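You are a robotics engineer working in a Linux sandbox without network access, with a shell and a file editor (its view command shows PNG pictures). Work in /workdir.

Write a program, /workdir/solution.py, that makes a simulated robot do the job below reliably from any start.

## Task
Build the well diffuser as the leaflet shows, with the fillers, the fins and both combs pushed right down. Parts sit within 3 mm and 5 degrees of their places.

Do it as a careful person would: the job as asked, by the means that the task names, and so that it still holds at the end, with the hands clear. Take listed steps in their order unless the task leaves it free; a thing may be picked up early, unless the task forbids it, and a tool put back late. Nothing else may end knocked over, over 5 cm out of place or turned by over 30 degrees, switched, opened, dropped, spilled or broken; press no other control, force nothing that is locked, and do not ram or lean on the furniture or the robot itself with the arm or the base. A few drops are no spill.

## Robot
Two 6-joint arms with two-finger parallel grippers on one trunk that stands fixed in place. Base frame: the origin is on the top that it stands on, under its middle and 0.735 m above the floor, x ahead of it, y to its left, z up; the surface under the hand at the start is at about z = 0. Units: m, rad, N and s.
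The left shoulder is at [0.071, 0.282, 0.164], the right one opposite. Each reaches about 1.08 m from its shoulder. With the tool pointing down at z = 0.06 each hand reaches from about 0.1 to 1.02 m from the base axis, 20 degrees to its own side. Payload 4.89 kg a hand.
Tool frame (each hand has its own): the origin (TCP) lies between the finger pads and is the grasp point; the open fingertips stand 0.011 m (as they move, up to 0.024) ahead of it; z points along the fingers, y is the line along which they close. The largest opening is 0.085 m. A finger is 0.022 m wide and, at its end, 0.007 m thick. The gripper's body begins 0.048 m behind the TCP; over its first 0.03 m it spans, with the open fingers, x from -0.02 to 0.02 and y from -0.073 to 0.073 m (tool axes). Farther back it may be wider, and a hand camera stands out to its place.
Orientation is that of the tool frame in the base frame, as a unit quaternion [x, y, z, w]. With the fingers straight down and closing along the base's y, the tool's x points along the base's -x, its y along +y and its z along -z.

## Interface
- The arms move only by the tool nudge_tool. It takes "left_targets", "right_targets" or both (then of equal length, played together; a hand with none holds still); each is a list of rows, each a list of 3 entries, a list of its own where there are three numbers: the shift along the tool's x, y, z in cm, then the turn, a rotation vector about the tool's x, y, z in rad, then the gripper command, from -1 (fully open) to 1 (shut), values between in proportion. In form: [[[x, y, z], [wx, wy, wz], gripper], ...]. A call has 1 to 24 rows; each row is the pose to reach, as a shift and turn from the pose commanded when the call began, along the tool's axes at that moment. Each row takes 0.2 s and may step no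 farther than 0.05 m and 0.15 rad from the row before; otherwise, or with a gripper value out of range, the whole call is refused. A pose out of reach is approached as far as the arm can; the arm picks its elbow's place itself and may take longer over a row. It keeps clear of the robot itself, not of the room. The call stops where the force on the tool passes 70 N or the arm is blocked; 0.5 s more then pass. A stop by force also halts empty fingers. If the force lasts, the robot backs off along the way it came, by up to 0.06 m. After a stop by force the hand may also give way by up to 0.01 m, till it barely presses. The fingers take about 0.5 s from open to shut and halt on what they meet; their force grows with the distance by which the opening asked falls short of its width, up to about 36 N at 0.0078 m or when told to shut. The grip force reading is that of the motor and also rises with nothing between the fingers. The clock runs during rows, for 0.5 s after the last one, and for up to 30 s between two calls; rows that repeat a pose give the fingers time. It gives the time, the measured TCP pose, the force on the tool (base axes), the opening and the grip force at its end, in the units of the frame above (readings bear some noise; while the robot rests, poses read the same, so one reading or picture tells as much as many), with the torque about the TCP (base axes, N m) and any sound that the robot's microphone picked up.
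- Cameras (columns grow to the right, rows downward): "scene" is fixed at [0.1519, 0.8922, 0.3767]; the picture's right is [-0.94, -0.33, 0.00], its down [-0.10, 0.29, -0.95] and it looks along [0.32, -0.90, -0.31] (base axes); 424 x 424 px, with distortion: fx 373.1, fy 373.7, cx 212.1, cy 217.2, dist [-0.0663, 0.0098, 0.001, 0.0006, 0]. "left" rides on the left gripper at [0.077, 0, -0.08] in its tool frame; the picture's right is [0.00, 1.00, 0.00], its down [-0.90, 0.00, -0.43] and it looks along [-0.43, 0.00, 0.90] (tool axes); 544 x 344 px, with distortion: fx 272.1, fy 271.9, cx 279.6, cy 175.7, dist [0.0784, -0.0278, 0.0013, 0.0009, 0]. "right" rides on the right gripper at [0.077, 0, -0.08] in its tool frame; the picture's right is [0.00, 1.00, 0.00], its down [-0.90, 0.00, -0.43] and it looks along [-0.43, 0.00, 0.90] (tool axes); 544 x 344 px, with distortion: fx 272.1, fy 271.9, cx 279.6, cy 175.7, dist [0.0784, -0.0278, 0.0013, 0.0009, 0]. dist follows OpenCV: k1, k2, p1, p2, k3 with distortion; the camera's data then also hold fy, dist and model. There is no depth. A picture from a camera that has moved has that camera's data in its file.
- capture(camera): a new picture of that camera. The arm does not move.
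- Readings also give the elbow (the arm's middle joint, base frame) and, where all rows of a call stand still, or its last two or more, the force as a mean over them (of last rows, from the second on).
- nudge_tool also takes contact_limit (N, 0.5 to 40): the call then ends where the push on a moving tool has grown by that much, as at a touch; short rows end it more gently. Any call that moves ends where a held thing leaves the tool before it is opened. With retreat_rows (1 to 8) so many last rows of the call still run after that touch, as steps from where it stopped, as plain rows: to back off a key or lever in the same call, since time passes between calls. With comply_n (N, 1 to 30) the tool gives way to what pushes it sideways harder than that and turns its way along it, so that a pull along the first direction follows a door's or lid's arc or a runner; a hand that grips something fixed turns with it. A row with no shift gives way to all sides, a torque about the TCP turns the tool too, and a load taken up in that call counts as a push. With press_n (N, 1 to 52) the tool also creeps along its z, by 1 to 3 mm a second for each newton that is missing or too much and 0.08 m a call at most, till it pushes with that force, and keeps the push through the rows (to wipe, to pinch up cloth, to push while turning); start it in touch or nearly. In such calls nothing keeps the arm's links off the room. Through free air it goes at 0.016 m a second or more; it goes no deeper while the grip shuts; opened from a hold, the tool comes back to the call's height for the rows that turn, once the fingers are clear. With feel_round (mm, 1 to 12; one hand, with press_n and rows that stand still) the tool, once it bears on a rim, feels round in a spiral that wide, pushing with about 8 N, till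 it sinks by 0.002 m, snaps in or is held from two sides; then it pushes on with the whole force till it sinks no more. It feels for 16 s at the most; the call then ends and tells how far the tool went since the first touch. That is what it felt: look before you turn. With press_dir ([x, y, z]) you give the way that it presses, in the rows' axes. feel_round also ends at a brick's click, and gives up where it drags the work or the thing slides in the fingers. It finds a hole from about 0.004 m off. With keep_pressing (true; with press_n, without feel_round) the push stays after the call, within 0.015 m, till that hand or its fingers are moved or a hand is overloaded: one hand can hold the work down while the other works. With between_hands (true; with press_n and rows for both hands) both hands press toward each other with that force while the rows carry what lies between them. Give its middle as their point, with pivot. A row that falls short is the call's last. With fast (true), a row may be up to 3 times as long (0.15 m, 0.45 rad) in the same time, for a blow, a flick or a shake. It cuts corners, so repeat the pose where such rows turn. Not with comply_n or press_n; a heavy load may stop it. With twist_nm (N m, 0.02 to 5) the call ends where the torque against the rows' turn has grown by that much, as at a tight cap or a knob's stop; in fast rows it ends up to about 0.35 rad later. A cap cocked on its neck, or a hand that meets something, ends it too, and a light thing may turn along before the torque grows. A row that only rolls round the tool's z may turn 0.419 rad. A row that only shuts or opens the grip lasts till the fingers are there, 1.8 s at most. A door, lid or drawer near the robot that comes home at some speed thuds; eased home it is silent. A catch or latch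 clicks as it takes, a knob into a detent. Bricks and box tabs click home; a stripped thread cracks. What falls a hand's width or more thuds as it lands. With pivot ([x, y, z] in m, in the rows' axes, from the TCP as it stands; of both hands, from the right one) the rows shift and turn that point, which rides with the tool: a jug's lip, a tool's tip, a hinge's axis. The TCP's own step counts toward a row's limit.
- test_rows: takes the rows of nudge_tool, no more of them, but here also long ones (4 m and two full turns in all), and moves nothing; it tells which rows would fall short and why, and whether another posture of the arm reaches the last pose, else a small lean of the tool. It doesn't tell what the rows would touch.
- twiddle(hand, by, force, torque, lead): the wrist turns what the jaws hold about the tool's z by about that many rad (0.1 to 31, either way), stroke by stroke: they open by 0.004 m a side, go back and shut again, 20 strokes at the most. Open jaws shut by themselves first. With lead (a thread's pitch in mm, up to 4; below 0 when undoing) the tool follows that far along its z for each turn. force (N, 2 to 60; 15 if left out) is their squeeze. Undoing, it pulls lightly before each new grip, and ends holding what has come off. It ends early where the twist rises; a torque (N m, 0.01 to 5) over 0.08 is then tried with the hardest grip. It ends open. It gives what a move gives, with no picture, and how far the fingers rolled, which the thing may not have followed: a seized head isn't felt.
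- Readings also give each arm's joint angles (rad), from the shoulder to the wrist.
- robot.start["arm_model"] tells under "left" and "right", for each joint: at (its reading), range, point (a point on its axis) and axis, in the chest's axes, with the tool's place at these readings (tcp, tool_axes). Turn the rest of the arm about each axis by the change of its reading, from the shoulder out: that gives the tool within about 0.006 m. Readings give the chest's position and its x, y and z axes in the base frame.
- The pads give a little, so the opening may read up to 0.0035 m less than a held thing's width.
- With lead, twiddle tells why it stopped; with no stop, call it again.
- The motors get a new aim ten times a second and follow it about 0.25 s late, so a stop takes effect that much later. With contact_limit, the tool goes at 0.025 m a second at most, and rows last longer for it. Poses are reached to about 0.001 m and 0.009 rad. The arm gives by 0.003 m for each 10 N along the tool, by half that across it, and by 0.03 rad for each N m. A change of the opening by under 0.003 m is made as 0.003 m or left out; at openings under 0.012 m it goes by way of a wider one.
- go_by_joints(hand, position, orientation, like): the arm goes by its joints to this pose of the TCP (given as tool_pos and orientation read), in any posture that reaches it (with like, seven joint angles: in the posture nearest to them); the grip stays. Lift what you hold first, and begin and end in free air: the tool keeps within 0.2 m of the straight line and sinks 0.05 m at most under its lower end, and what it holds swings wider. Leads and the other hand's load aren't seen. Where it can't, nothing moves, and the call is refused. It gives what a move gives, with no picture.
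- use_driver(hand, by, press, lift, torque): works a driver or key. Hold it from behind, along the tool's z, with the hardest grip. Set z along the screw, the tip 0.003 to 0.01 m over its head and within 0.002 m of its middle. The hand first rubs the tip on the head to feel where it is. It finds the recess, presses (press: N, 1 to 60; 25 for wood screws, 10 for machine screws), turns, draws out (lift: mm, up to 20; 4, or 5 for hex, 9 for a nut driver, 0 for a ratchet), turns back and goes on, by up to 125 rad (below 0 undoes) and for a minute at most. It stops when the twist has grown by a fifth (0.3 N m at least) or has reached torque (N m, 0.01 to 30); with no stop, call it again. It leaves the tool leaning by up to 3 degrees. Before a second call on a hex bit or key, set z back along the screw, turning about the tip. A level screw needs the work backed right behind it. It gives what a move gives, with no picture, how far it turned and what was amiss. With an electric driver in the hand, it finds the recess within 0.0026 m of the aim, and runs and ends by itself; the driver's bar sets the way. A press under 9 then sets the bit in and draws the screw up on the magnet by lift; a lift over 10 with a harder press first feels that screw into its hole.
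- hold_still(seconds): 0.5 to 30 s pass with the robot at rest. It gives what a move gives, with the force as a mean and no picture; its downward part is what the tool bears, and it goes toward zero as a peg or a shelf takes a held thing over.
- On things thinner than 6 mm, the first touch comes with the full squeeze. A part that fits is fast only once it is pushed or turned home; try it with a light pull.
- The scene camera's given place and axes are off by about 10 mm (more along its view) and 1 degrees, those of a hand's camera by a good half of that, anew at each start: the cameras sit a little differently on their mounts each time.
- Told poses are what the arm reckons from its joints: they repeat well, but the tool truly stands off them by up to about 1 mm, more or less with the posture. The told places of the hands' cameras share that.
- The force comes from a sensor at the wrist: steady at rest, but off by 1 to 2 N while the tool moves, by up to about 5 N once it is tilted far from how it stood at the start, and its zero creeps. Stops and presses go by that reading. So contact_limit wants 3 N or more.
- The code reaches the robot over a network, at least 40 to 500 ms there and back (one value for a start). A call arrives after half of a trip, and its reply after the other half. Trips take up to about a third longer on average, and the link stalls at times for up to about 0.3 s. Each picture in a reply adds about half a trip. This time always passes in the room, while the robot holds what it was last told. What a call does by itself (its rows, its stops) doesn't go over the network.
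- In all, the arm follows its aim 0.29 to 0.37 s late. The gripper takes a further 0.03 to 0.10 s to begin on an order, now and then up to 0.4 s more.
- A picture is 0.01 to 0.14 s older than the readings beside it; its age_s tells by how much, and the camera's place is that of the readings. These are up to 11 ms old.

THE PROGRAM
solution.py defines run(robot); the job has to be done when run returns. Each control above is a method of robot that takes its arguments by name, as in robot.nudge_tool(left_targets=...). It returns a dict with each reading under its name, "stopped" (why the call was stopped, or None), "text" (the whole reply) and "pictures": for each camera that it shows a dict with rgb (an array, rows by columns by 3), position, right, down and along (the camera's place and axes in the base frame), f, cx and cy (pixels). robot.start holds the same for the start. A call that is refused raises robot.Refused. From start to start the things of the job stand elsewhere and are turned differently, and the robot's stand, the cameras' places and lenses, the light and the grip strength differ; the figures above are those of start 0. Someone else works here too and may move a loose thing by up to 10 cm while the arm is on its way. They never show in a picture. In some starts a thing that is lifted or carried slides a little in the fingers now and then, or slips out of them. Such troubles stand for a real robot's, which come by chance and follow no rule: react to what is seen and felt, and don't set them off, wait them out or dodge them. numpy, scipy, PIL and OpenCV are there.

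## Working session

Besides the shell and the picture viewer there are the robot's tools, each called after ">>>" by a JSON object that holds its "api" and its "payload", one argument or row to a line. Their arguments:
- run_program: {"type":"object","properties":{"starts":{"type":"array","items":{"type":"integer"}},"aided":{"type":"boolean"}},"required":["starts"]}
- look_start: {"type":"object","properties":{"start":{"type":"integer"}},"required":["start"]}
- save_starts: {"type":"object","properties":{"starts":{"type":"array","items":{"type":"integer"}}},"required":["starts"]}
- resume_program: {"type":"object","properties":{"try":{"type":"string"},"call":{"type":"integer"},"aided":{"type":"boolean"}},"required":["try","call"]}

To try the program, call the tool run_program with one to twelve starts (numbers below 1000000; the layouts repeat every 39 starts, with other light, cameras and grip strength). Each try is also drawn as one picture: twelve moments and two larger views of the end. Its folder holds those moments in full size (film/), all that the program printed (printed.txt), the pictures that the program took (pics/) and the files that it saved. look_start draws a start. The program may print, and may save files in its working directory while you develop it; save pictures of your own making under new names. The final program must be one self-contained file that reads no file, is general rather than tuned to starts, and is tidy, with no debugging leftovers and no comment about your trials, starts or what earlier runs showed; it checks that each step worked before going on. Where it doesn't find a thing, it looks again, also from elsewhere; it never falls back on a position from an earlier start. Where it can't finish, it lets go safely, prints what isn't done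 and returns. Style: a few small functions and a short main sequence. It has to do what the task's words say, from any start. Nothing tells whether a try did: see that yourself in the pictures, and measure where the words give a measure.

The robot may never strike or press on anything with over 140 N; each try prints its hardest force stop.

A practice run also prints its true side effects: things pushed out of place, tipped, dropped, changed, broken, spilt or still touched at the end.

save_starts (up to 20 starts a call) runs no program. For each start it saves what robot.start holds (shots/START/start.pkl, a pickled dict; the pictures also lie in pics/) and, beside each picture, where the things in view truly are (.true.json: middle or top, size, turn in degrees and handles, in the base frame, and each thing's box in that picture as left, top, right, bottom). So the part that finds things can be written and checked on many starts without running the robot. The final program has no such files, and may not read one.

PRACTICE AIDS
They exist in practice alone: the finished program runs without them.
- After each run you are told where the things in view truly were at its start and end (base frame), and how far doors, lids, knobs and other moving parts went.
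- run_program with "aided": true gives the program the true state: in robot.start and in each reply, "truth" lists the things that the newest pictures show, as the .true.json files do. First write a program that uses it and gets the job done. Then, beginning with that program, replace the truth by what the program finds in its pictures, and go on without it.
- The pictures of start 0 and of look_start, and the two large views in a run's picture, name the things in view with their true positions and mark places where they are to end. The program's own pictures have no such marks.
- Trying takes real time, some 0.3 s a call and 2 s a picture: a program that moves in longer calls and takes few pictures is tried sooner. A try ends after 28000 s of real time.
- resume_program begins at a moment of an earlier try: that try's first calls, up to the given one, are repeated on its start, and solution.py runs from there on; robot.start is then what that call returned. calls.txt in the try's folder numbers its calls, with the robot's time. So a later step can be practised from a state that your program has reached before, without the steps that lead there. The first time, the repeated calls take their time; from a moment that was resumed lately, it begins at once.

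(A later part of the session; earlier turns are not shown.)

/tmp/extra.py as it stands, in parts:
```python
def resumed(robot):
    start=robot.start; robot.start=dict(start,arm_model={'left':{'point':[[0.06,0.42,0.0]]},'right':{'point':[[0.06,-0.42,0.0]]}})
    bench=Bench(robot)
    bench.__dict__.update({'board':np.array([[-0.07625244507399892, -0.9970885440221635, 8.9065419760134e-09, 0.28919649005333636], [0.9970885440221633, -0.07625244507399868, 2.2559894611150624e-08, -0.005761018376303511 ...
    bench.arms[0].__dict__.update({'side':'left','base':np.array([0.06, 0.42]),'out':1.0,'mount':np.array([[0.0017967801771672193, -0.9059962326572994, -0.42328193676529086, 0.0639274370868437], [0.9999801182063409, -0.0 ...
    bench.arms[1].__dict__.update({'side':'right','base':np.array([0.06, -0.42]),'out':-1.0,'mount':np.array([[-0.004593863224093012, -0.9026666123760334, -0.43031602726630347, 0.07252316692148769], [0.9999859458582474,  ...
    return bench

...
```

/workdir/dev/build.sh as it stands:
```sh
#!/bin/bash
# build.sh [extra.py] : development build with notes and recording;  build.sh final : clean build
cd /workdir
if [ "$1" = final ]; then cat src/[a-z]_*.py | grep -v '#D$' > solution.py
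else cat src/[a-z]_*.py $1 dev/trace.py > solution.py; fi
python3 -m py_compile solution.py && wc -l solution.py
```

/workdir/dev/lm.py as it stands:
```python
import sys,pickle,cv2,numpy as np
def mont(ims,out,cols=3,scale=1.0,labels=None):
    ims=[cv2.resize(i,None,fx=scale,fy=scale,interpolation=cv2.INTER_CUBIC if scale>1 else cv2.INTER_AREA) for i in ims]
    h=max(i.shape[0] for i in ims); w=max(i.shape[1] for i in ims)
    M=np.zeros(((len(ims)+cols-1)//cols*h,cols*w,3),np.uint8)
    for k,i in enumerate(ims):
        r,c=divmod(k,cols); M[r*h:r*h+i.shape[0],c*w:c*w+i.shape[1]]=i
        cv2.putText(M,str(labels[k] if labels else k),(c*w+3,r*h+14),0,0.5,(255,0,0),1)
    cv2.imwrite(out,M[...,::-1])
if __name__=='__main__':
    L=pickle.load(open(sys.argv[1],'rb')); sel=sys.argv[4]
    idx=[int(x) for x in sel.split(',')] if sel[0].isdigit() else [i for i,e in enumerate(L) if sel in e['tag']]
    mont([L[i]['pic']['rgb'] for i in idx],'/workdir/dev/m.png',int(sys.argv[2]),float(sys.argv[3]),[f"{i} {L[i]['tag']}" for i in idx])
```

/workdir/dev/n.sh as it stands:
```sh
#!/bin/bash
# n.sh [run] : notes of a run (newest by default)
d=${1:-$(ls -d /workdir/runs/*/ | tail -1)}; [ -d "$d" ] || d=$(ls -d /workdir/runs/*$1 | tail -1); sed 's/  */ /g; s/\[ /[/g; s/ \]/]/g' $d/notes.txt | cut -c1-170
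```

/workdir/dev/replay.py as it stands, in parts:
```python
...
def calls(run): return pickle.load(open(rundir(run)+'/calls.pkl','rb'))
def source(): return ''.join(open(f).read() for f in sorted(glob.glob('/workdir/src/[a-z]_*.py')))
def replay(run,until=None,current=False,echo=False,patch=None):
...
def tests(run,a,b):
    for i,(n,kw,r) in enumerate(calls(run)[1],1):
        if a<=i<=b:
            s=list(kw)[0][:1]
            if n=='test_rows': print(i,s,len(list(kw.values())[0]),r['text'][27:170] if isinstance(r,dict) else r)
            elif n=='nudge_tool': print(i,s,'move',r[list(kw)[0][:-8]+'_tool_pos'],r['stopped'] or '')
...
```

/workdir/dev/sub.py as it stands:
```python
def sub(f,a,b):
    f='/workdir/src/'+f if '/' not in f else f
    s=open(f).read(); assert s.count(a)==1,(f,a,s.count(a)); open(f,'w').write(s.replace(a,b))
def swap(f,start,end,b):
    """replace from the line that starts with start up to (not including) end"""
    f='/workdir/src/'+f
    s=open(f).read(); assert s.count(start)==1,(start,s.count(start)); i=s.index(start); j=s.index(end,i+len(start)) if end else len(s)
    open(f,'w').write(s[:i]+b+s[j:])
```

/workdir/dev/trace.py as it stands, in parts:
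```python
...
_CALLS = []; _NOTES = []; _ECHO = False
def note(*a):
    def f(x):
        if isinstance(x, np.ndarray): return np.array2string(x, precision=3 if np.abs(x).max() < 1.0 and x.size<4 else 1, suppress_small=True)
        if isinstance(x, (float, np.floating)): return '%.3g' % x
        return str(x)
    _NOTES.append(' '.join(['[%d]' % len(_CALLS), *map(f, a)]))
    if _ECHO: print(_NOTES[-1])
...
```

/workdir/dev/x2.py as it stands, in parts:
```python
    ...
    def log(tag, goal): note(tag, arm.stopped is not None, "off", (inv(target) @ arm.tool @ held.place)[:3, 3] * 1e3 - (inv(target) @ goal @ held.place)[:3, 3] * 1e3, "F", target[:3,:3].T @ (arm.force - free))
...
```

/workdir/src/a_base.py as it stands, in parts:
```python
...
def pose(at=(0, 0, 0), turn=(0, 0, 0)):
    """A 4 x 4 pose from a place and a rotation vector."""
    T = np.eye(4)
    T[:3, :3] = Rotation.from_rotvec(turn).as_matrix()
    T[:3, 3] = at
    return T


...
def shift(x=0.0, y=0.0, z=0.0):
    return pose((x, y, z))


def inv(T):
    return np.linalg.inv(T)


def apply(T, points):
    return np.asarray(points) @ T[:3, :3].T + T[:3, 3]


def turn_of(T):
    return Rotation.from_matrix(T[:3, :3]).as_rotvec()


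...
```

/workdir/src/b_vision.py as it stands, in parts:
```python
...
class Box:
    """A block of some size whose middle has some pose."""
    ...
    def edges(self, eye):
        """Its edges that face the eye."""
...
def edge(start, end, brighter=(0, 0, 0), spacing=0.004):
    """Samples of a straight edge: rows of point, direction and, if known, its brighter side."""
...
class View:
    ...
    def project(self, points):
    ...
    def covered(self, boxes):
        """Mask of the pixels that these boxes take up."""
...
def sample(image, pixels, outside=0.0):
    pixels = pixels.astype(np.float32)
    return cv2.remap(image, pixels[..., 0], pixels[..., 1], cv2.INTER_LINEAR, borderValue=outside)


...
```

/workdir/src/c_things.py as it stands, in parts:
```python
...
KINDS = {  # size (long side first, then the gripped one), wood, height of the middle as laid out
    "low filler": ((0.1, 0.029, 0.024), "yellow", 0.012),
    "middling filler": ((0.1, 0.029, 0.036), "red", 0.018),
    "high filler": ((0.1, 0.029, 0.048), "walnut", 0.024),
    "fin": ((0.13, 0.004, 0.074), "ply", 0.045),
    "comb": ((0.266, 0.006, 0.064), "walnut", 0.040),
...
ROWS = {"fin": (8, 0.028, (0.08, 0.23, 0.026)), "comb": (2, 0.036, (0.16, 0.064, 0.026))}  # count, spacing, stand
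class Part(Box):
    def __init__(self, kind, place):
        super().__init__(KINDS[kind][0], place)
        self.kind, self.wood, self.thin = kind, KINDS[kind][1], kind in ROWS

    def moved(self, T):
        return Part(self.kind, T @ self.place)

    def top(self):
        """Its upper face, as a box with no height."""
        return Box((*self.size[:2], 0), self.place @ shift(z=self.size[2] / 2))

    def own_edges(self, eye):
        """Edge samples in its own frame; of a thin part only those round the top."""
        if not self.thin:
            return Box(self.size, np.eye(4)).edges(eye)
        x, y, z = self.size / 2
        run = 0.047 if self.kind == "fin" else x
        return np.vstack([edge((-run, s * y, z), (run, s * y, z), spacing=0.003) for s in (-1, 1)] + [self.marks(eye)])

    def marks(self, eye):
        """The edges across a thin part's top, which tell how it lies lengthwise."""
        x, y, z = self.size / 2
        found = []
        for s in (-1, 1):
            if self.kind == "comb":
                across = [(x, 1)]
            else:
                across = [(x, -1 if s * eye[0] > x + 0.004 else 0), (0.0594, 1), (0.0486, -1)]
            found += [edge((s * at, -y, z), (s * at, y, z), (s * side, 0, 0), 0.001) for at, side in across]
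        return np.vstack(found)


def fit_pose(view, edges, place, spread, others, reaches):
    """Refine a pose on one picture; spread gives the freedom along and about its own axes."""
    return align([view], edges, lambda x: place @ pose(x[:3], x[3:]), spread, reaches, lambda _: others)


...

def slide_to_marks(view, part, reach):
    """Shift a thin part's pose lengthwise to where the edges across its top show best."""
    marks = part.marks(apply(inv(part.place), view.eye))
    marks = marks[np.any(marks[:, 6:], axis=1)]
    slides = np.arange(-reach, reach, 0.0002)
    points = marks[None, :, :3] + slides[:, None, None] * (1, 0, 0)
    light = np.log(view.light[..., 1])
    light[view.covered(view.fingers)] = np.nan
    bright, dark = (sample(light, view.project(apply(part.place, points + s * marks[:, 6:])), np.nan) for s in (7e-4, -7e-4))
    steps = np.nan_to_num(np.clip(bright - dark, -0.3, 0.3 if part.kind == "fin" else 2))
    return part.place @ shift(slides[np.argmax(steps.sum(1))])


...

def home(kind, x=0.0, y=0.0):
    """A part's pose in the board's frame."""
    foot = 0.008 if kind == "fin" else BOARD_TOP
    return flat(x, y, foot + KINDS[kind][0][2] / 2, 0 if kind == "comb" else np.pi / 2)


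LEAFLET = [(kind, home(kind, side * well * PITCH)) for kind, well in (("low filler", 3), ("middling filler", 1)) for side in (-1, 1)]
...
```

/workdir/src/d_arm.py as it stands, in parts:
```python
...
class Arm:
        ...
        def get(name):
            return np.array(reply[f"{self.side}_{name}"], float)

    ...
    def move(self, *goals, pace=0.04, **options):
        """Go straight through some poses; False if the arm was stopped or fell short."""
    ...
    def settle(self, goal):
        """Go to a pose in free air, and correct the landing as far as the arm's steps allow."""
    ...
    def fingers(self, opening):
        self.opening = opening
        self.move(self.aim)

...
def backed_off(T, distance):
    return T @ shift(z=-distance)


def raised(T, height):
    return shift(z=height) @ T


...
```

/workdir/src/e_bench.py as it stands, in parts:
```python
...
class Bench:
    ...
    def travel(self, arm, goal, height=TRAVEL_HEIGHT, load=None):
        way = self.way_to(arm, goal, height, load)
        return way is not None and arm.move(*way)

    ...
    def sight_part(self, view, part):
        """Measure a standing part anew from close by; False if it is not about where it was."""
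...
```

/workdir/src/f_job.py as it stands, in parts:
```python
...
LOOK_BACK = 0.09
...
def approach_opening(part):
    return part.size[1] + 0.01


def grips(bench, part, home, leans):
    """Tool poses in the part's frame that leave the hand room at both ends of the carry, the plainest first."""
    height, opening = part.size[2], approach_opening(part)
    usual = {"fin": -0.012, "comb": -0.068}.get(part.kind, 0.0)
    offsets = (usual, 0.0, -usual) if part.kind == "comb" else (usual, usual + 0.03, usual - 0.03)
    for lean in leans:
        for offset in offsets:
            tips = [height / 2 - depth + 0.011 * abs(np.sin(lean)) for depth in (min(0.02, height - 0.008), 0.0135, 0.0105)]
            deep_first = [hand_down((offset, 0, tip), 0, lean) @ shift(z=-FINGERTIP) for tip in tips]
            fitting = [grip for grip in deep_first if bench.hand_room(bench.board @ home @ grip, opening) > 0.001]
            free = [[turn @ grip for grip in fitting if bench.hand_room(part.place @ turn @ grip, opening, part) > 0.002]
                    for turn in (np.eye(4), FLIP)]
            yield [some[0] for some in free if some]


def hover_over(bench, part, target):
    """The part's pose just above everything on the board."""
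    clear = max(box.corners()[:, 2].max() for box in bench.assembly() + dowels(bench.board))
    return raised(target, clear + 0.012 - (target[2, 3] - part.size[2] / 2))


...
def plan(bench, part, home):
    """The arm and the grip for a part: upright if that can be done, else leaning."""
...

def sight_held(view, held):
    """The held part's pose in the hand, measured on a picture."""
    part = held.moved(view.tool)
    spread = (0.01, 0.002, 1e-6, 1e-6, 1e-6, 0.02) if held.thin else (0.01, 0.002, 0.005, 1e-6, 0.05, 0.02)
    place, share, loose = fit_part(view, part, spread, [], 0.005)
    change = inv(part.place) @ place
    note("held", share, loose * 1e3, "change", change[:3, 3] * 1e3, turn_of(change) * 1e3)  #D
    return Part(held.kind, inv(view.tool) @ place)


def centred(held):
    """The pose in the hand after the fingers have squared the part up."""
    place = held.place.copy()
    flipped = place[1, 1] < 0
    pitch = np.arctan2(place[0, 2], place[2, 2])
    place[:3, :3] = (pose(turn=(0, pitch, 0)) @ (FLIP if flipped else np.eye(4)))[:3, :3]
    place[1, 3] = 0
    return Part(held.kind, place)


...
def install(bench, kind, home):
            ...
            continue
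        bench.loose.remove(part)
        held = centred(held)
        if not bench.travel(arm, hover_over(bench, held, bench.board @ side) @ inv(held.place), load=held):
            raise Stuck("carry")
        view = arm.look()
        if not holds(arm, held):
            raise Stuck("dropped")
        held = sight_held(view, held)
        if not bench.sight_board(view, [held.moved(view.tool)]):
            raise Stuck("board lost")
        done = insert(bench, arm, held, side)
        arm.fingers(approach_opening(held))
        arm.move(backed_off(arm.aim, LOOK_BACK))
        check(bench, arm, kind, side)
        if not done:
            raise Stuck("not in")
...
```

```bash
cd /workdir; dev/n.sh | grep -v "gripped"| head -120
```

```text
[5] part fin 0.772 0.965 [0.2 0.2 6.3] [-0.179 0.634] -9.23
[14] == groove 0 (0, 0, 0)
[14] held 0.575 [0.1 0.1 0. 0. 0. 5.3] change [4.9 0.6 -0.] [-0. 0. -13.5]
[14] board 0.895 [0.1 0.1 1.9] [-0.4 -1.2] -4.22
[17] down False off [-0.4 -0.1 1.6] F [0. 0.4 2.5]
[18] sway False off [0. 0. 2.2] F [0.8 0.9 4.6]
[19] level True off [0.9 0.7 6.1] F [-0.3 1. 2.]
[19] press True off [1.9 0.7 9.1] F [-0.3 1. 2.]
[24] == groove 0 (1.5, 0, 0)
[24] held 0.545 [0.2 0.2 0. 0. 0. 5.4] change [2.6 0.1 -0.] [-0. 0. -3.6]
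[24] board 0.877 [0.1 0.1 1.6] [-0.153 -0.19] 0.46
[27] down False off [-0.319 0.084 0.078] F [0.598 -0.043 0.8]
[28] sway False off [-0.046 -0.247 0.879] F [-0.2 1.2 1.]
[29] level True off [0.2 0.3 6.4] F [-0.5 -0.4 1.5]
[29] press True off [1.2 0.3 9.4] F [-0.5 -0.4 1.5]
[34] == groove 0 (-1.5, 0, 0)
[34] held 0.568 [0.1 0.2 0. 0. 0. 6.] change [0.091 -0.026 -0.] [0. 0. 0.096]
[34] board 0.955 [0.1 0.1 1.6] [0.161 0.098] 0.726
[38] down False off [-0.235 0.12 -0.134] F [0.6 -0.4 1.]
[39] sway False off [-0.179 -0.202 0.454] F [0.3 -0.2 2.3]
[40] level True off [-0.4 0.3 6.6] F [0.5 0.3 1.7]
[40] press True off [0.6 0.3 9.6] F [0.5 0.3 1.7]
[45] == groove 0 (0, 1, 0)
[45] held 0.705 [0.1 0.1 0. 0. 0. 4.5] change [-0.97 -0.043 -0.] [-0. 0. 1.7]
[45] board 0.871 [0.1 0.1 1.7] [0.11 0.868] -2.92
[50] down True off [-0.6 0.7 4.7] F [-0.976 0.37 0.8]
[50] sway True off [-0.6 0.7 8.7] F [-0.976 0.37 0.8]
[50] level True off [-3.1 0.7 17.3] F [-0.976 0.37 0.8]
[50] press True off [-2.1 0.7 20.3] F [-0.976 0.37 0.8]
[55] == groove 0 (0, -1, 0)
[55] held 0.523 [0.1 0.2 0. 0. 0. 6.] change [0.558 0.044 -0.] [0. 0. -1.5]
[55] board 0.938 [0.1 0.1 1.7] [0.304 -0.014] 0.536
[58] down False off [-0.272 0.029 0.719] F [-0.5 1.5 1.1]
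[59] sway False off [-0.368 0.127 0.221] F [0. 1.6 1.7]
[60] level True off [0.9 0.6 6.1] F [-0. 1.3 1.4]
[60] press True off [1.9 0.6 9.1] F [-0. 1.3 1.4]
[65] == groove 0 (0, 0, 12)
[65] held 0.6 [0.1 0.1 0. 0. 0. 5.5] change [0.397 0.002 -0.] [0. 0. 3.]
[65] board 0.894 [0.1 0.1 1.8] [0.468 0.106] 1.88
[69] down False off [-1.7 0.6 3.7] F [-3.3 0.5 8.3]
[70] sway False off [-1.2 0.4 3.2] F [-2.2 0.9 6.6]
[71] level True off [0.6 0.5 10.6] F [0.1 1.8 0.2]
[71] press True off [1.6 0.5 13.6] F [0.1 1.8 0.2]
[76] == groove 3 (0, 0, 0)
[76] held 0.738 [0.1 0.2 0. 0. 0. 4.8] change [-2.3 0. -0.] [-0. 0. -2.1]
[76] board 0.986 [0.1 0.1 1.] [0.186 -0.016] 0.481
[79] down False off [-0.409 0.094 -0.037] F [0.513 0.163 0.1]
[80] sway False off [-0.244 -0.34 0.164] F [0.2 1.1 0.1]
[81] level True off [0.5 0.1 5.2] F [1. 2.2 -0.4]
[81] press True off [1.5 0.1 8.2] F [1. 2.2 -0.4]
[86] == groove 3 (0, 1, 0)
[86] held 0.683 [33.3 0.2 0. 0. 0. 4.8] change [-0.666 -0.044 -0.] [0. 0. 0.337]
[86] board 0.976 [0.085 0.075 0.847] [-0.094 -0.431] 0.177
[90] down True off [0. -0.7 33.4] F [-0.056 0.606 0.4]
[90] sway True off [0. -0.7 37.4] F [-0.056 0.606 0.4]
[90] level True off [-2.4 -0.7 46.] F [-0.056 0.606 0.4]
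[90] press True off [-1.4 -0.7 49.] F [-0.056 0.606 0.4]
[95] == groove 3 (0, -1, 0)
[95] held 0.698 [0.1 0.2 0. 0. 0. 5.3] change [-0.053 0.06 0.] [0. -0. 1.5]
[95] board 0.928 [0.1 0.1 1.1] [-0.008 0.262] 0.224
[98] down False off [-0.234 0.725 0.125] F [-0.2 1.3 0.4]
[99] sway False off [-0.373 0.294 0.527] F [-0. 2.6 1.4]
[100] level True off [0.9 0.8 7.7] F [0.229 0.384 0.5]
[100] press True off [1.9 0.8 10.7] F [0.229 0.384 0.5]
[105] == groove 3 (0, 0, 12)
[105] held 0.732 [0.3 0.1 0. 0. 0. 4.2] change [0.035 -0.063 0.] [-0. -0. 0.175]
[105] board 0.943 [0.1 0.1 1.2] [0.306 -0.001] 0.192
[108] down False off [0.103 -0.36 -0.278] F [-1. 2.5 0.2]
[109] sway False off [-0.23 -0.733 -0.078] F [-1. 1.8 -0.9]
[110] level True off [0.7 -0.2 6.] F [-0.4 0.5 -3.4]
[110] press True off [1.7 -0.2 9.] F [-0.4 0.5 -3.4]
[115] == groove 2 (1, 1, -10)
[115] held 0.756 [0.1 0.1 0. 0. 0. 4.4] change [0.143 0.036 -0.] [-0. 0. -0.974]
[115] board 0.95 [0.1 0.1 1.2] [0.245 0.034] 0.887
[118] down False off [-0.283 -0.268 0.364] F [-0.2 0.013 0.4]
[119] sway False off [-0.003 -0.587 -0.236] F [-0.006 -0.1 0.1]
[120] level False off [-0.1 -0. 2.2] F [2. -0.8 5.7]
[121] press False off [0.7 0.5 5.] F [5.2 -2. 13.6]
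```

```bash
cd /workdir/dev; cat > t8.py <<'E'
from replay import *
import cv2
C=calls('018_start7')[1]
idx=(5,14,24,34,76,115)
ims=[list(C[i-1][2]['pictures'].values())[0]['rgb'] for i in idx]
mont([im[:240,235:315] for im in ims],'m.png',6,3.2,idx)
tests('018_start7',5,14)
E
python3 t8.py | cut -c1-390
```

```text
6 l move [0.2693, 0.2351, 0.1163] 
7 l move [0.2702, 0.235, 0.1152] 
8 l move [0.2701, 0.2351, 0.1151] 
9 l move [0.27, 0.2352, 0.0845] 
10 l move [0.27, 0.2352, 0.0846] 
11 l move [0.2695, 0.2351, 0.1103] 
12 l 6 
13 l move [0.2861, -0.125, 0.155] 
```

View /workdir/dev/m.png

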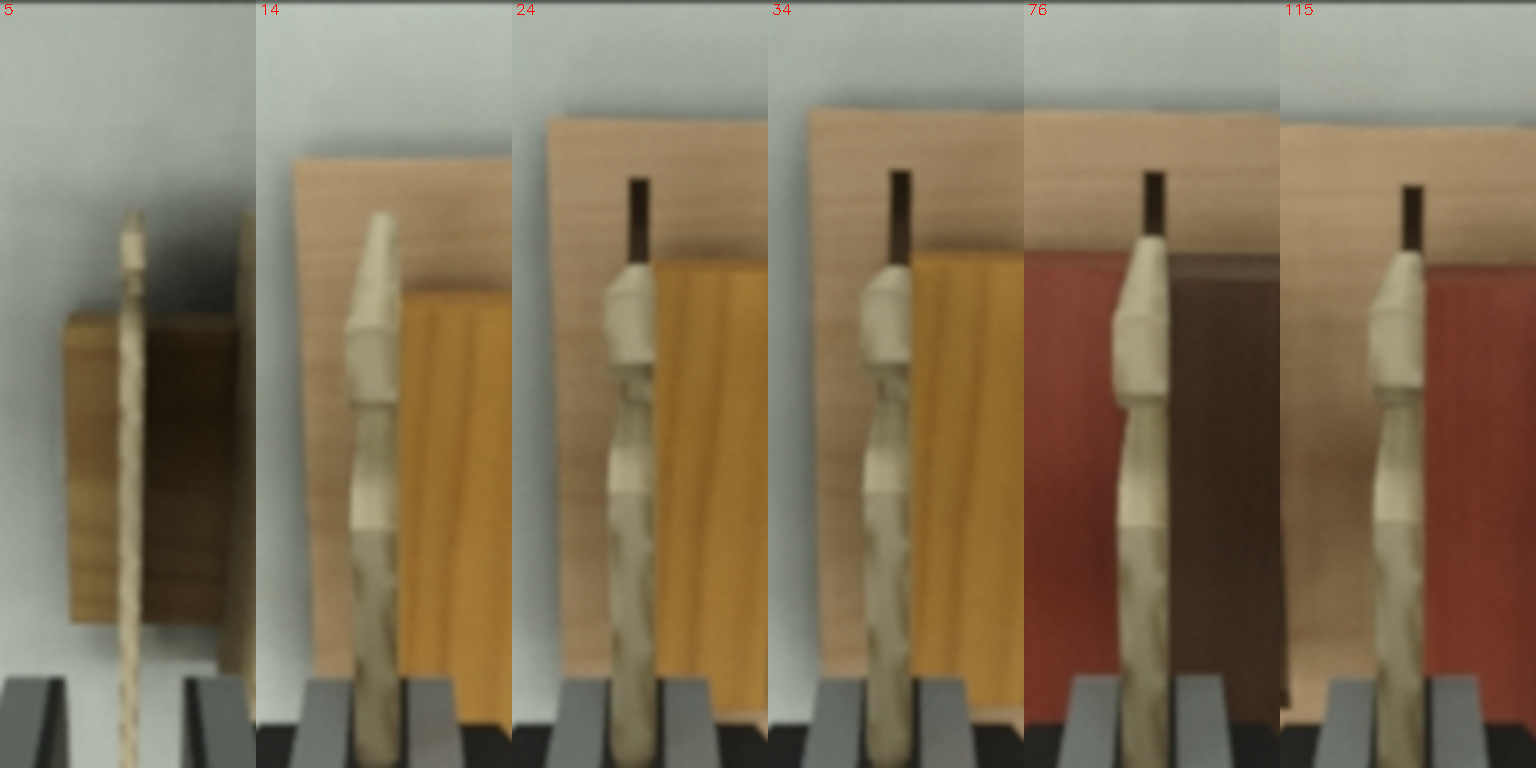

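```bash
cd /workdir/dev; cat > t8.py <<'E'
from replay import *
import cv2
got=[]
def patch(ns):
    f=ns['sight_held']
    def g(view,held): got.append((view,held)); return f(view,held)
    ns['sight_held']=g
ns=replay('018_start7',until=16,patch=patch)
v,h=got[0]; print(h.place, v.mount)
P=h.moved(v.tool).place; ap=ns['apply']
e=ap(ns['inv'](P),v.eye); print('eye',e*1e3); s=np.sign(e[0])
for n,(x,z) in dict(bottom=(65,-37),top=(65,37),ear=(59.4,37),ear2=(57.4,35),nb=(50.6,5),far2=(50.6,35),far=(48.6,37)).items():
    print(n,v.project(ap(P,np.array([[s*x,-2,z],[s*x,2,z]])/1e3)).ravel())
print('seen rows: bottom',212/3.2,'top',328/3.2,'ear',403/3.2,'nb',482/3.2,'far',528/3.2)
E
python3 t8.py | cut -c1-390
```

```text
[[ 1.    0.    0.   -0.01]
 [ 0.   -1.    0.    0.  ]
 [ 0.    0.   -1.    0.04]
 [ 0.    0.    0.    1.  ]] [[ 0.   -0.91 -0.42  0.06]
 [ 1.   -0.    0.01  0.  ]
 [-0.01 -0.42  0.91 -0.06]
 [ 0.    0.    0.    1.  ]]
eye [ 75.3   -1.46 101.75]
bottom [278.96  72.75 270.52  72.74]
top [280.17  98.5  262.82  98.47]
ear [280.1  122.64 263.42 122.63]
ear2 [280.01 128.64 263.99 128.63]
nb [279.35 125.24 268.24 125.24]
far2 [279.94 154.25 264.59 154.26]
far [279.98 164.27 264.42 164.28]
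seen rows: bottom 66.25 top 102.5 ear 125.9375 nb 150.625 far 165.0
```

```bash
cd /workdir/dev; cat > x3.py <<'E'

def run(robot):
    bench = resumed(robot)
    kind, home = LEAFLET[5]
    part = min((part for part in bench.loose if part.kind == kind), key=lambda part: np.linalg.norm((part.place - bench.board)[:2, 3]))
    arm, grip, side = plan(bench, part, home)
    def look(tag):
        arm.look(); T = [t for t in _CALLS[-1][2].get('truth', []) if 'fin' in t['name']]
        t = min(T, key=lambda t: np.linalg.norm(t['centre'] - arm.tool[:3, 3]))
        note(tag, arm.width, apply(inv(arm.tool), t['centre']) * 1e3, t['tilt'], t['foot_top_z'], arm.tool[:3,3], _CALLS[-1][2]['time'])
    arm.opening = approach_opening(part)
    bench.travel(arm, backed_off(part.place @ grip, LOOK_BACK)); bench.sight_part(arm.look(), part)
    goal = part.place @ grip
    arm.settle(backed_off(goal, 0.03))
    arm.move(goal, pace=0.004, contact_limit=6)
    look("open")
    arm.fingers(0)
    look("gripped")
    held = centred(part.moved(inv(arm.tool))); bench.loose.remove(part)
    arm.move(raised(arm.aim, 0.025), pace=0.012)
    look("lifted")
    robot.hold_still(seconds=10)
    look("waited")
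    bench.travel(arm, hover_over(bench, held, bench.board @ side) @ inv(held.place), load=held)
    look("carried")
    robot.hold_still(seconds=10)
    look("waited")
E
python3 resume.py 017_start7 159 x3.py
```

```text
1101 solution.py
```

>>> {"api": "resume_program", "payload": {
  "try": "017_start7",
  "call": 159,
  "aided": true
}}

```text
start 7: the program ran to its end; ended at 240 s after 10 calls; force stops 0; side effects: none; picture: runs/019_start7/film.png
truly, at the start (base frame, m): grooved backboard middle [0.291, -0.005, 0.016], turned 94.0 degrees; low well filler middle [0.134, -0.13, 0.012], turned -73.0 degrees; low well filler middle [0.226, -0.256, 0.012], turned -105.0 degrees; middling well filler middle [0.257, -0.333, 0.018], turned 91.0 degrees; middling well filler middle [0.475, -0.303, 0.018], turned 176.0 degrees; high well filler middle [0.365, -0.231, 0.024], turned -82.0 degrees; plywood fin middle [0.3, 0.429, 0.045], turned -6.0 degrees; plywood fin middle [0.297, 0.401, 0.045], turned -6.0 degrees; plywood fin middle [0.295, 0.374, 0.045], turned -6.0 degrees; plywood fin middle [0.292, 0.346, 0.045], turned -6.0 degrees; plywood fin middle [0.289, 0.318, 0.045], turned -6.0 degrees; plywood fin middle [0.287, 0.29, 0.045], turned -6.0 degrees; plywood fin middle [0.284, 0.262, 0.045], turned -6.0 degrees; plywood fin middle [0.281, 0.234, 0.045], turned -6.0 degrees; walnut comb middle [0.368, -0.425, 0.04], turned -21.0 degrees; walnut comb middle [0.355, -0.458, 0.04], turned -21.0 degrees
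truly, at the end (base frame, m): grooved backboard middle [0.29, -0.005, 0.016], turned 94.0 degrees; low well filler middle [0.297, -0.107, 0.03], turned -86.0 degrees; low well filler middle [0.283, 0.097, 0.03], turned -86.0 degrees; middling well filler middle [0.292, -0.039, 0.036], turned 94.0 degrees; middling well filler middle [0.287, 0.029, 0.036], turned 94.0 degrees; high well filler middle [0.29, -0.005, 0.042], turned -86.0 degrees; plywood fin middle [0.3, 0.429, 0.045], turned -6.0 degrees; plywood fin middle [0.297, 0.401, 0.045], turned -6.0 degrees; plywood fin middle [0.292, 0.346, 0.045], turned -6.0 degrees; plywood fin middle [0.289, 0.318, 0.045], turned -6.0 degrees; plywood fin middle [0.287, 0.29, 0.045], turned -6.0 degrees; plywood fin middle [0.284, 0.262, 0.045], turned -6.0 degrees; plywood fin middle [0.281, 0.234, 0.045], turned -6.0 degrees; walnut comb middle [0.368, -0.425, 0.04], turned -21.0 degrees; walnut comb middle [0.355, -0.458, 0.04], turned -21.0 degrees; slotted fin holder middle [0.291, 0.332, 0.013], turned -96.0 degrees
Traceback (most recent call last):
  File "solution.py", line 1099, in run
    try: _run(_Proxy(robot))
         ~~~~^^^^^^^^^^^^^^^
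  File "solution.py", line 1061, in run
    look("open")
    ~~~~^^^^^^^^
  File "solution.py", line 1055, in look
    note(tag, arm.width, apply(inv(arm.tool), t['centre']) * 1e3, t['tilt'], t['foot_top_z'], arm.tool[:3,3], _CALLS[-1][2]['time'])
                                                                                                              ~~~~~~~~~~~~~^^^^^^^^
KeyError: 'time'
```

```bash
cd /workdir; dev/n.sh; cd dev; cat > strip.py <<'E'
import sys
from replay import *
C=calls(sys.argv[1])[1]
idx=[i for i,c in enumerate(C,1) if c[0]=='capture']
if len(sys.argv)>2: idx=[int(x) for x in sys.argv[2].split(',')]
ims=[list(C[i-1][2]['pictures'].values())[0]['rgb'] for i in idx]
mont([im[30:230,245:305] for im in ims],'m.png',len(idx),3,idx)
E
python3 strip.py ""
```

```text
[5] part fin 0.783 0.953 [0.2 0.1 4.8] [-0.073 0.803] -5.48
```

View /workdir/dev/m.png

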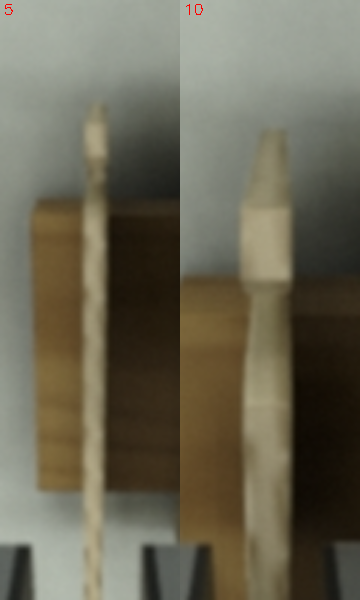

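```bash
cd /workdir/dev; sed -i "s/, _CALLS\[-1\]\[2\]\['time'\])/)/" x3.py; python3 resume.py 017_start7 159 x3.py
```

```text
1101 solution.py
```

>>> {"api": "resume_program", "payload": {
  "try": "017_start7",
  "call": 159,
  "aided": true
}}

```text
start 7: the program ran to its end; ended at 269 s after 19 calls; force stops 0; side effects: well fin8 is still touched; picture: runs/020_start7/film.png
truly, at the start (base frame, m): grooved backboard middle [0.291, -0.005, 0.016], turned 94.0 degrees; low well filler middle [0.134, -0.13, 0.012], turned -73.0 degrees; low well filler middle [0.226, -0.256, 0.012], turned -105.0 degrees; middling well filler middle [0.257, -0.333, 0.018], turned 91.0 degrees; middling well filler middle [0.475, -0.303, 0.018], turned 176.0 degrees; high well filler middle [0.365, -0.231, 0.024], turned -82.0 degrees; plywood fin middle [0.3, 0.429, 0.045], turned -6.0 degrees; plywood fin middle [0.297, 0.401, 0.045], turned -6.0 degrees; plywood fin middle [0.295, 0.374, 0.045], turned -6.0 degrees; plywood fin middle [0.292, 0.346, 0.045], turned -6.0 degrees; plywood fin middle [0.289, 0.318, 0.045], turned -6.0 degrees; plywood fin middle [0.287, 0.29, 0.045], turned -6.0 degrees; plywood fin middle [0.284, 0.262, 0.045], turned -6.0 degrees; plywood fin middle [0.281, 0.234, 0.045], turned -6.0 degrees; walnut comb middle [0.368, -0.425, 0.04], turned -21.0 degrees; walnut comb middle [0.355, -0.458, 0.04], turned -21.0 degrees
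truly, at the end (base frame, m): grooved backboard middle [0.29, -0.005, 0.016], turned 94.0 degrees; low well filler middle [0.297, -0.107, 0.03], turned -86.0 degrees; low well filler middle [0.283, 0.097, 0.03], turned -86.0 degrees; middling well filler middle [0.292, -0.039, 0.036], turned 94.0 degrees; middling well filler middle [0.287, 0.029, 0.036], turned 94.0 degrees; high well filler middle [0.29, -0.005, 0.042], turned -86.0 degrees; plywood fin middle [0.3, 0.429, 0.045], turned -6.0 degrees; plywood fin middle [0.297, 0.401, 0.045], turned -6.0 degrees; plywood fin middle [0.295, 0.374, 0.045], turned -6.0 degrees; plywood fin middle [0.292, 0.346, 0.045], turned -6.0 degrees; plywood fin middle [0.289, 0.318, 0.045], turned -6.0 degrees; plywood fin middle [0.287, 0.29, 0.045], turned -6.0 degrees; plywood fin middle [0.284, 0.262, 0.045], turned -6.0 degrees; plywood fin middle [0.298, -0.124, 0.116], turned 4.0 degrees; walnut comb middle [0.368, -0.425, 0.04], turned -21.0 degrees; walnut comb middle [0.355, -0.458, 0.04], turned -21.0 degrees
```

```bash
cd /workdir; dev/n.sh; cd dev; python3 strip.py ""
```

```text
[5] part fin 0.783 0.953 [0.2 0.1 4.8] [-0.073 0.803] -5.48
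[8] open 0.0131 [-11. 0.8 41.4] 0 [0.008, 0.082] [0.27 0.234 0.086]
[10] gripped 0.004 [-11. 0.8 41.4] 0 [0.008, 0.082] [0.27 0.234 0.086]
[12] lifted 0.004 [-11.5 0.7 41.8] 0 [0.033, 0.107] [0.269 0.234 0.112]
[14] waited 0.004 [-11.5 0.7 41.7] 0 [0.033, 0.107] [0.269 0.234 0.112]
[17] carried 0.004 [-11.8 0.6 41.8] 0 [0.079, 0.153] [0.286 -0.125 0.158]
[19] waited 0.004 [-11.9 0.6 41.8] 0 [0.079, 0.153] [0.286 -0.125 0.158]
```

View /workdir/dev/m.png

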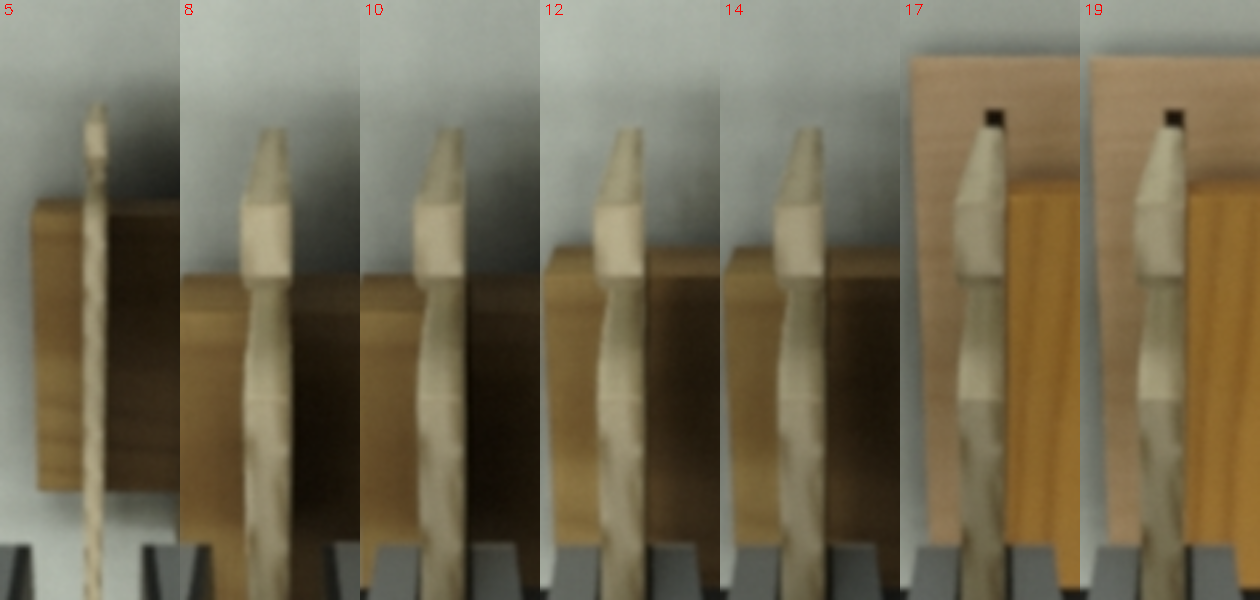

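```bash
cd /workdir/dev; python3 - <<'E'
from sub import *
swap('c_things.py','    def own_edges','def fit_pose','''    def own_edges(self, eye):
        """Edge samples in its own frame; of a thin part only those round the top."""
        if not self.thin:
            return Box(self.size, np.eye(4)).edges(eye)
        x, y, z = self.size / 2
        runs = [(-0.048, 0.048), (-x, -0.0594), (0.0594, x)] if self.kind == "fin" else [(-x, x)]
        sides = [edge((a, s * y, z), (b, s * y, z), spacing=0.003) for a, b in runs for s in (-1, 1)]
        return np.vstack(sides + [self.marks(eye)])

    def marks(self, eye):
        """The edges across a thin part, which tell how it lies in its own plane."""
        x, y, z = self.size / 2
        found = []
        for s in (-1, 1):
            across = [(x, z, 0)]  # how far out, how high, and whether it is brighter outside
            if self.kind == "fin":
                across += [(0.0594, z, 1), (0.0486, z, 0)] + [(0.0506, z - 0.002, -1)] * int(s * eye[0] > 0.06)
            if self.held and s * eye[0] > x + 0.004:
                across.append((x, -z, -1 if self.kind == "fin" else 1))
            found += [edge((s * out, -y, up), (s * out, y, up), (s * side, 0, 0), 0.0008) for out, up, side in across]
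        return np.vstack(found)


''')
sub('c_things.py','''    def __init__(self, kind, place):
        super().__init__(KINDS[kind][0], place)
        self.kind, self.wood, self.thin = kind, KINDS[kind][1], kind in ROWS

    def moved(self, T):
        return Part(self.kind, T @ self.place)
''','''    def __init__(self, kind, place, held=False):
        super().__init__(KINDS[kind][0], place)
        self.kind, self.wood, self.thin, self.held = kind, KINDS[kind][1], kind in ROWS, held

    def moved(self, T):
        return Part(self.kind, T @ self.place, self.held)
''')
swap('c_things.py','def slide_to_marks','def home','''def best_shift(view, part, samples, pivot, alongs, ups=(0,), pitches=(0,)):
    """Of many shifts and turns of a part in its own plane, the one that puts these edges where the picture has some."""
    light = np.log(view.light)
    light[view.covered(view.fingers)] = np.nan
    pixels = view.project(apply(part.place, samples[:, :3]))
    along, brighter = (view.project(apply(part.place, samples[:, :3] + 1e-3 * samples[:, k:k + 3])) - pixels for k in (3, 6))
    across = 1.5 * along[:, ::-1] * (1, -1) / np.linalg.norm(along, axis=1, keepdims=True)
    sign = np.sign(np.sum(across * brighter, 1).round(6))
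    moves = np.array([(x, 0, z) for x in alongs for z in ups])
    best = -np.inf, part.place
    for pitch in pitches:
        turned = shift(*pivot) @ pose(turn=(0, pitch, 0)) @ shift(*-pivot)
        pixels = view.project(apply(part.place, apply(turned, samples[:, :3]) + moves[:, None]))
        step = np.nan_to_num(sample(light, pixels + across, np.nan) - sample(light, pixels - across, np.nan))
        contrast = np.tanh(np.linalg.norm(step, axis=2) / 0.5) * np.where(sign == 0, 1, sign * np.sign(step[..., 1]))
        scores = contrast.mean(1) - 2 * np.linalg.norm(moves, axis=1) - 0.1 * abs(pitch)
        if scores.max() > best[0]:
            best = scores.max(), part.place @ shift(*moves[scores.argmax()]) @ turned
    return best[1]


def fit_part(view, part, spread, others, slide=0.012):
    place = part.place
    if part.thin:
        place = best_shift(view, part, part.marks(apply(inv(place), view.eye)), np.zeros(3), np.arange(-slide, slide, 0.0002))
    return fit_pose(view, part.own_edges, place, spread, others, (3, 2, 2) if part.thin else (6, 4, 2, 2))


def fit_held(view, held):
    """The pose in the hand of a part that may have slid between the fingers, and how well it fits."""
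    part = Part(held.kind, view.tool @ held.place, True)
    eye, pads = apply(inv(part.place), view.eye), apply(inv(held.place), (0, 0, 0.013))
    samples, step = (part.marks(eye), 0.0002) if part.thin else (part.own_edges(eye), 0.0006)
    place = best_shift(view, part, samples, pads, np.arange(-0.008, 0.008, step), np.arange(-0.009, 0.003, 0.0006),
                       np.arange(-0.15, 0.151, 0.01))
    place, share, loose = fit_pose(view, part.own_edges, place, (0.002, 0.002, 0.002, 1e-6, 0.02, 0.02), [], (2, 2))
    change = inv(part.place) @ place  #D
    note("held", share, "change", apply(change, pads) * 1e3 - pads * 1e3, turn_of(change) * 1e3, "+-", loose[[0, 2, 4, 5]] * 1e3)  #D
    return Part(held.kind, inv(view.tool) @ place), share


''')
sub('b_vision.py','borderValue=outside','borderValue=(outside,) * 4')
E
cat > t8.py <<'E'
from replay import *
import cv2
N={}; exec(source(),N); N['note']=lambda *a:print('   ',*[np.round(x,2) if not isinstance(x,str) else x for x in a])
def show(v,h,crop=(30,230,245,305),k=4):
    im=cv2.resize(v.rgb,None,fx=k,fy=k,interpolation=cv2.INTER_CUBIC); p=N['Part'](h.kind,v.tool@h.place,True)
    S=p.own_edges(N['apply'](N['inv'](p.place),v.eye))
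    for u in v.project(N['apply'](p.place,S[:,:3])): cv2.circle(im,tuple(np.round((u+0.5)*k-0.5).astype(int)),1,(0,255,255),-1)
    return im[crop[0]*k:crop[1]*k,crop[2]*k:crop[3]*k]
got=[]
def patch(ns):
    f=ns['sight_held']
    def g(view,held): got.append((view,held)); return f(view,held)
    ns['sight_held']=g
ns=replay('018_start7',patch=patch); h0=got[0][1]; V=[v for v,_ in got]
V2=replay('020_start7')['views'] if 0 else None
C=calls('020_start7')[1]; p=C[16][2]['pictures']['left']; v=N['View'](p,V[0].mount,0.004); v.rgb=p['rgb']; V=[v]+V
ims=[]
for v in V:
    h,s=N['fit_held'](v,h0); ims.append(show(v,h))
mont(ims[:7],'m.png',7,1)
E
python3 t8.py
```

```text
    held 0.78 change [ 0.29  0.08 -0.27] [-0.    1.76  2.46] +- [0.18 0.86 3.59 9.6 ]
    held 0.86 change [-0.3   0.15 -3.59] [ -0.05 -48.38   1.99] +- [0.17 0.72 3.16 3.31]
    held 0.86 change [ 0.42  0.12 -3.95] [ 0.13 59.82  3.6 ] +- [ 2.44  2.64 61.31  5.7 ]
    held 0.9 change [ 0.45  0.14 -2.52] [ 0.1  80.08  2.75] +- [ 2.26  2.71 59.54 14.53]
    held 0.9 change [ 0.38  0.28 -2.28] [-0.12 87.39 -2.56] +- [ 1.88  2.17 48.88  7.18]
    held 0.74 change [ 0.22  0.1  -2.52] [ 0.13 63.59  4.22] +- [0.13 0.78 3.14 6.5 ]
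    held 0.7 change [ 0.61  0.15 -1.48] [ 0.04 75.96  1.17] +- [ 2.23  2.7  58.25  7.5 ]
    held 0.85 change [0.03 0.07 0.22] [0.   7.53 1.91] +- [0.17 0.81 3.56 5.29]
    held 0.89 change [ 0.28  0.21 -0.2 ] [-0.05 67.65 -1.75] +- [0.14 0.8  3.32 5.73]
    held 0.85 change [-0.34  0.07  1.54] [ -0.03 -24.86   2.72] +- [0.16 0.71 3.32 5.61]
    held 0.76 change [-0.04  0.14  1.17] [ 0.   27.77  0.4 ] +- [0.2  1.   3.83 5.04]
    held 0.87 change [0.11 0.16 1.19] [ 0.   41.86  0.25] +- [0.14 0.77 3.13 5.52]
```

View /workdir/dev/m.png

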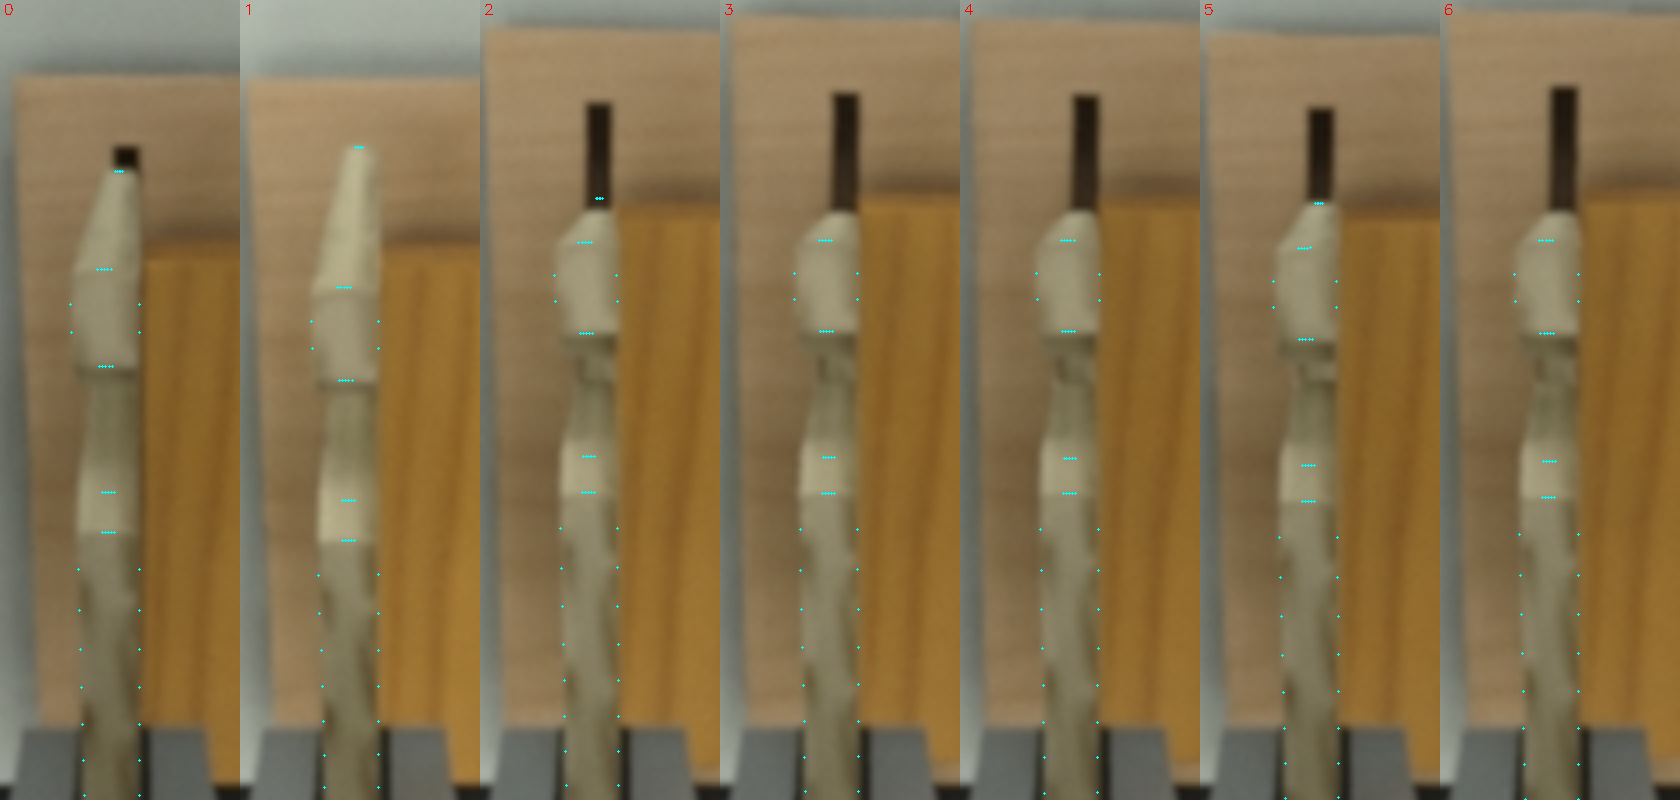

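```bash
cd /workdir/dev; python3 - <<'E'
from sub import *
sub('c_things.py',' + [(0.0506, z - 0.002, -1)] * int(s * eye[0] > 0.06)','')
sub('c_things.py','s * eye[0] > x + 0.004:','s * eye[0] > x + 0.001:')
sub('c_things.py','across = 1.5 * along','across = 1.2 * along')
sub('c_things.py','''contrast = np.tanh(np.linalg.norm(step, axis=2) / 0.5) * np''','''contrast = (1 - 1 / (1 + np.linalg.norm(step, axis=2) / 0.4)) * np''')
sub('c_things.py','0.02, 0.02), [], (2, 2))','0.02, 0.02), [], (3, 2, 2))')
sub('f_job.py','{"fin": -0.012,','{"fin": -0.016,')
swap('f_job.py','def sight_held','def centred','')
sub('f_job.py','held = sight_held(view, held)','held, _ = fit_held(view, held)')
E
python3 t8.py; sed -i 's/held = sight_held(view, held)/held, _ = fit_held(view, held)/; s/hover_over(bench, held, bench.board @ side) @ inv/hover_over(bench, held, bench.board @ side) @ inv(held.place) @ shift(-0.008) @ held.place @ inv/' x2.py; python3 resume.py 017_start7 159 x2.py
```

```text
    held 0.82 change [ 0.29  0.16 -0.28] [ 0.    1.82 -0.06] +- [0.18 0.86 3.6  7.03]
    held 0.84 change [-0.28  0.59 -3.52] [  0.23 -48.2   -9.04] +- [0.17 0.73 3.17 3.03]
    held 0.81 change [ 0.38  0.57 -2.65] [ -0.61  80.95 -15.16] +- [0.15 1.08 3.56 5.96]
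    held 0.85 change [ 0.44  0.58 -2.29] [ -0.45  84.79 -11.35] +- [0.14 0.78 3.41 4.85]
    held 0.91 change [ 0.41  0.58 -2.47] [ -0.46  83.2  -11.4 ] +- [0.13 0.84 3.24 5.03]
    held 0.85 change [ 0.23  0.28 -2.45] [-0.08 63.9  -2.56] +- [0.13 0.81 3.16 8.12]
    held 0.92 change [ 0.53  0.18 -1.26] [ 0.   84.69  0.04] +- [0.15 1.1  3.55 7.25]
    held 0.98 change [0.04 0.12 0.24] [0.   7.72 0.52] +- [0.17 0.77 3.42 5.33]
    held 1.0 change [ 0.3   0.2  -0.19] [-0.05 67.65 -1.61] +- [0.14 0.81 3.36 5.72]
    held 0.93 change [-0.35  0.14  1.48] [ -0.01 -25.09   0.67] +- [0.17 0.71 3.31 5.62]
    held 0.85 change [-0.04  0.16  1.2 ] [-0.   27.84 -0.36] +- [0.19 1.   3.82 5.13]
    held 1.0 change [0.14 0.17 1.43] [-0.   42.   -0.09] +- [0.14 0.71 3.06 5.72]
1128 solution.py
```

```bash
cd /workdir/dev; python3 - <<'E'
from sub import *
sub('c_things.py','(0.002, 0.002, 0.002, 1e-6, 0.02, 0.02), [], (3, 2, 2))','(0.002, 0.0002, 0.002, 1e-6, 0.02, 1e-6), [], (2, 2, 2))')
E
python3 t8.py;  python3 resume.py 017_start7 159 x2.py
```

```text
    held 0.82 change [ 0.3   0.14 -0.21] [-0.    1.97  0.  ] +- [0.17 0.82 3.46 0.  ]
    held 0.93 change [-0.29  0.21 -3.54] [ -0.   -48.19   0.  ] +- [0.17 0.72 3.16 0.  ]
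    held 0.88 change [ 0.31  0.18 -2.86] [-0.   80.53  0.  ] +- [0.14 1.   3.46 0.  ]
    held 0.88 change [ 0.44  0.2  -2.33] [-0.   84.01 -0.  ] +- [0.13 0.79 3.14 0.  ]
    held 0.92 change [ 0.41  0.18 -2.44] [-0.   83.28 -0.  ] +- [0.13 0.85 3.22 0.  ]
    held 0.82 change [ 0.23  0.19 -2.44] [-0.   63.93 -0.  ] +- [0.13 0.79 3.15 0.  ]
    held 0.92 change [ 0.54  0.18 -1.24] [-0.   84.69  0.  ] +- [0.15 1.09 3.61 0.  ]
    held 0.98 change [0.03 0.14 0.22] [-0.    7.63  0.  ] +- [0.17 0.77 3.41 0.  ]
    held 1.0 change [ 0.3   0.15 -0.17] [-0.   67.73 -0.  ] +- [0.14 0.8  3.33 0.  ]
    held 0.95 change [-0.35  0.16  1.48] [ -0.   -25.03   0.  ] +- [0.17 0.71 3.32 0.  ]
    held 0.85 change [-0.04  0.15  1.21] [-0.   27.88  0.  ] +- [0.19 1.   3.82 0.  ]
    held 1.0 change [0.14 0.17 1.44] [-0. 42.  0.] +- [0.14 0.71 3.06 0.  ]
1128 solution.py
```

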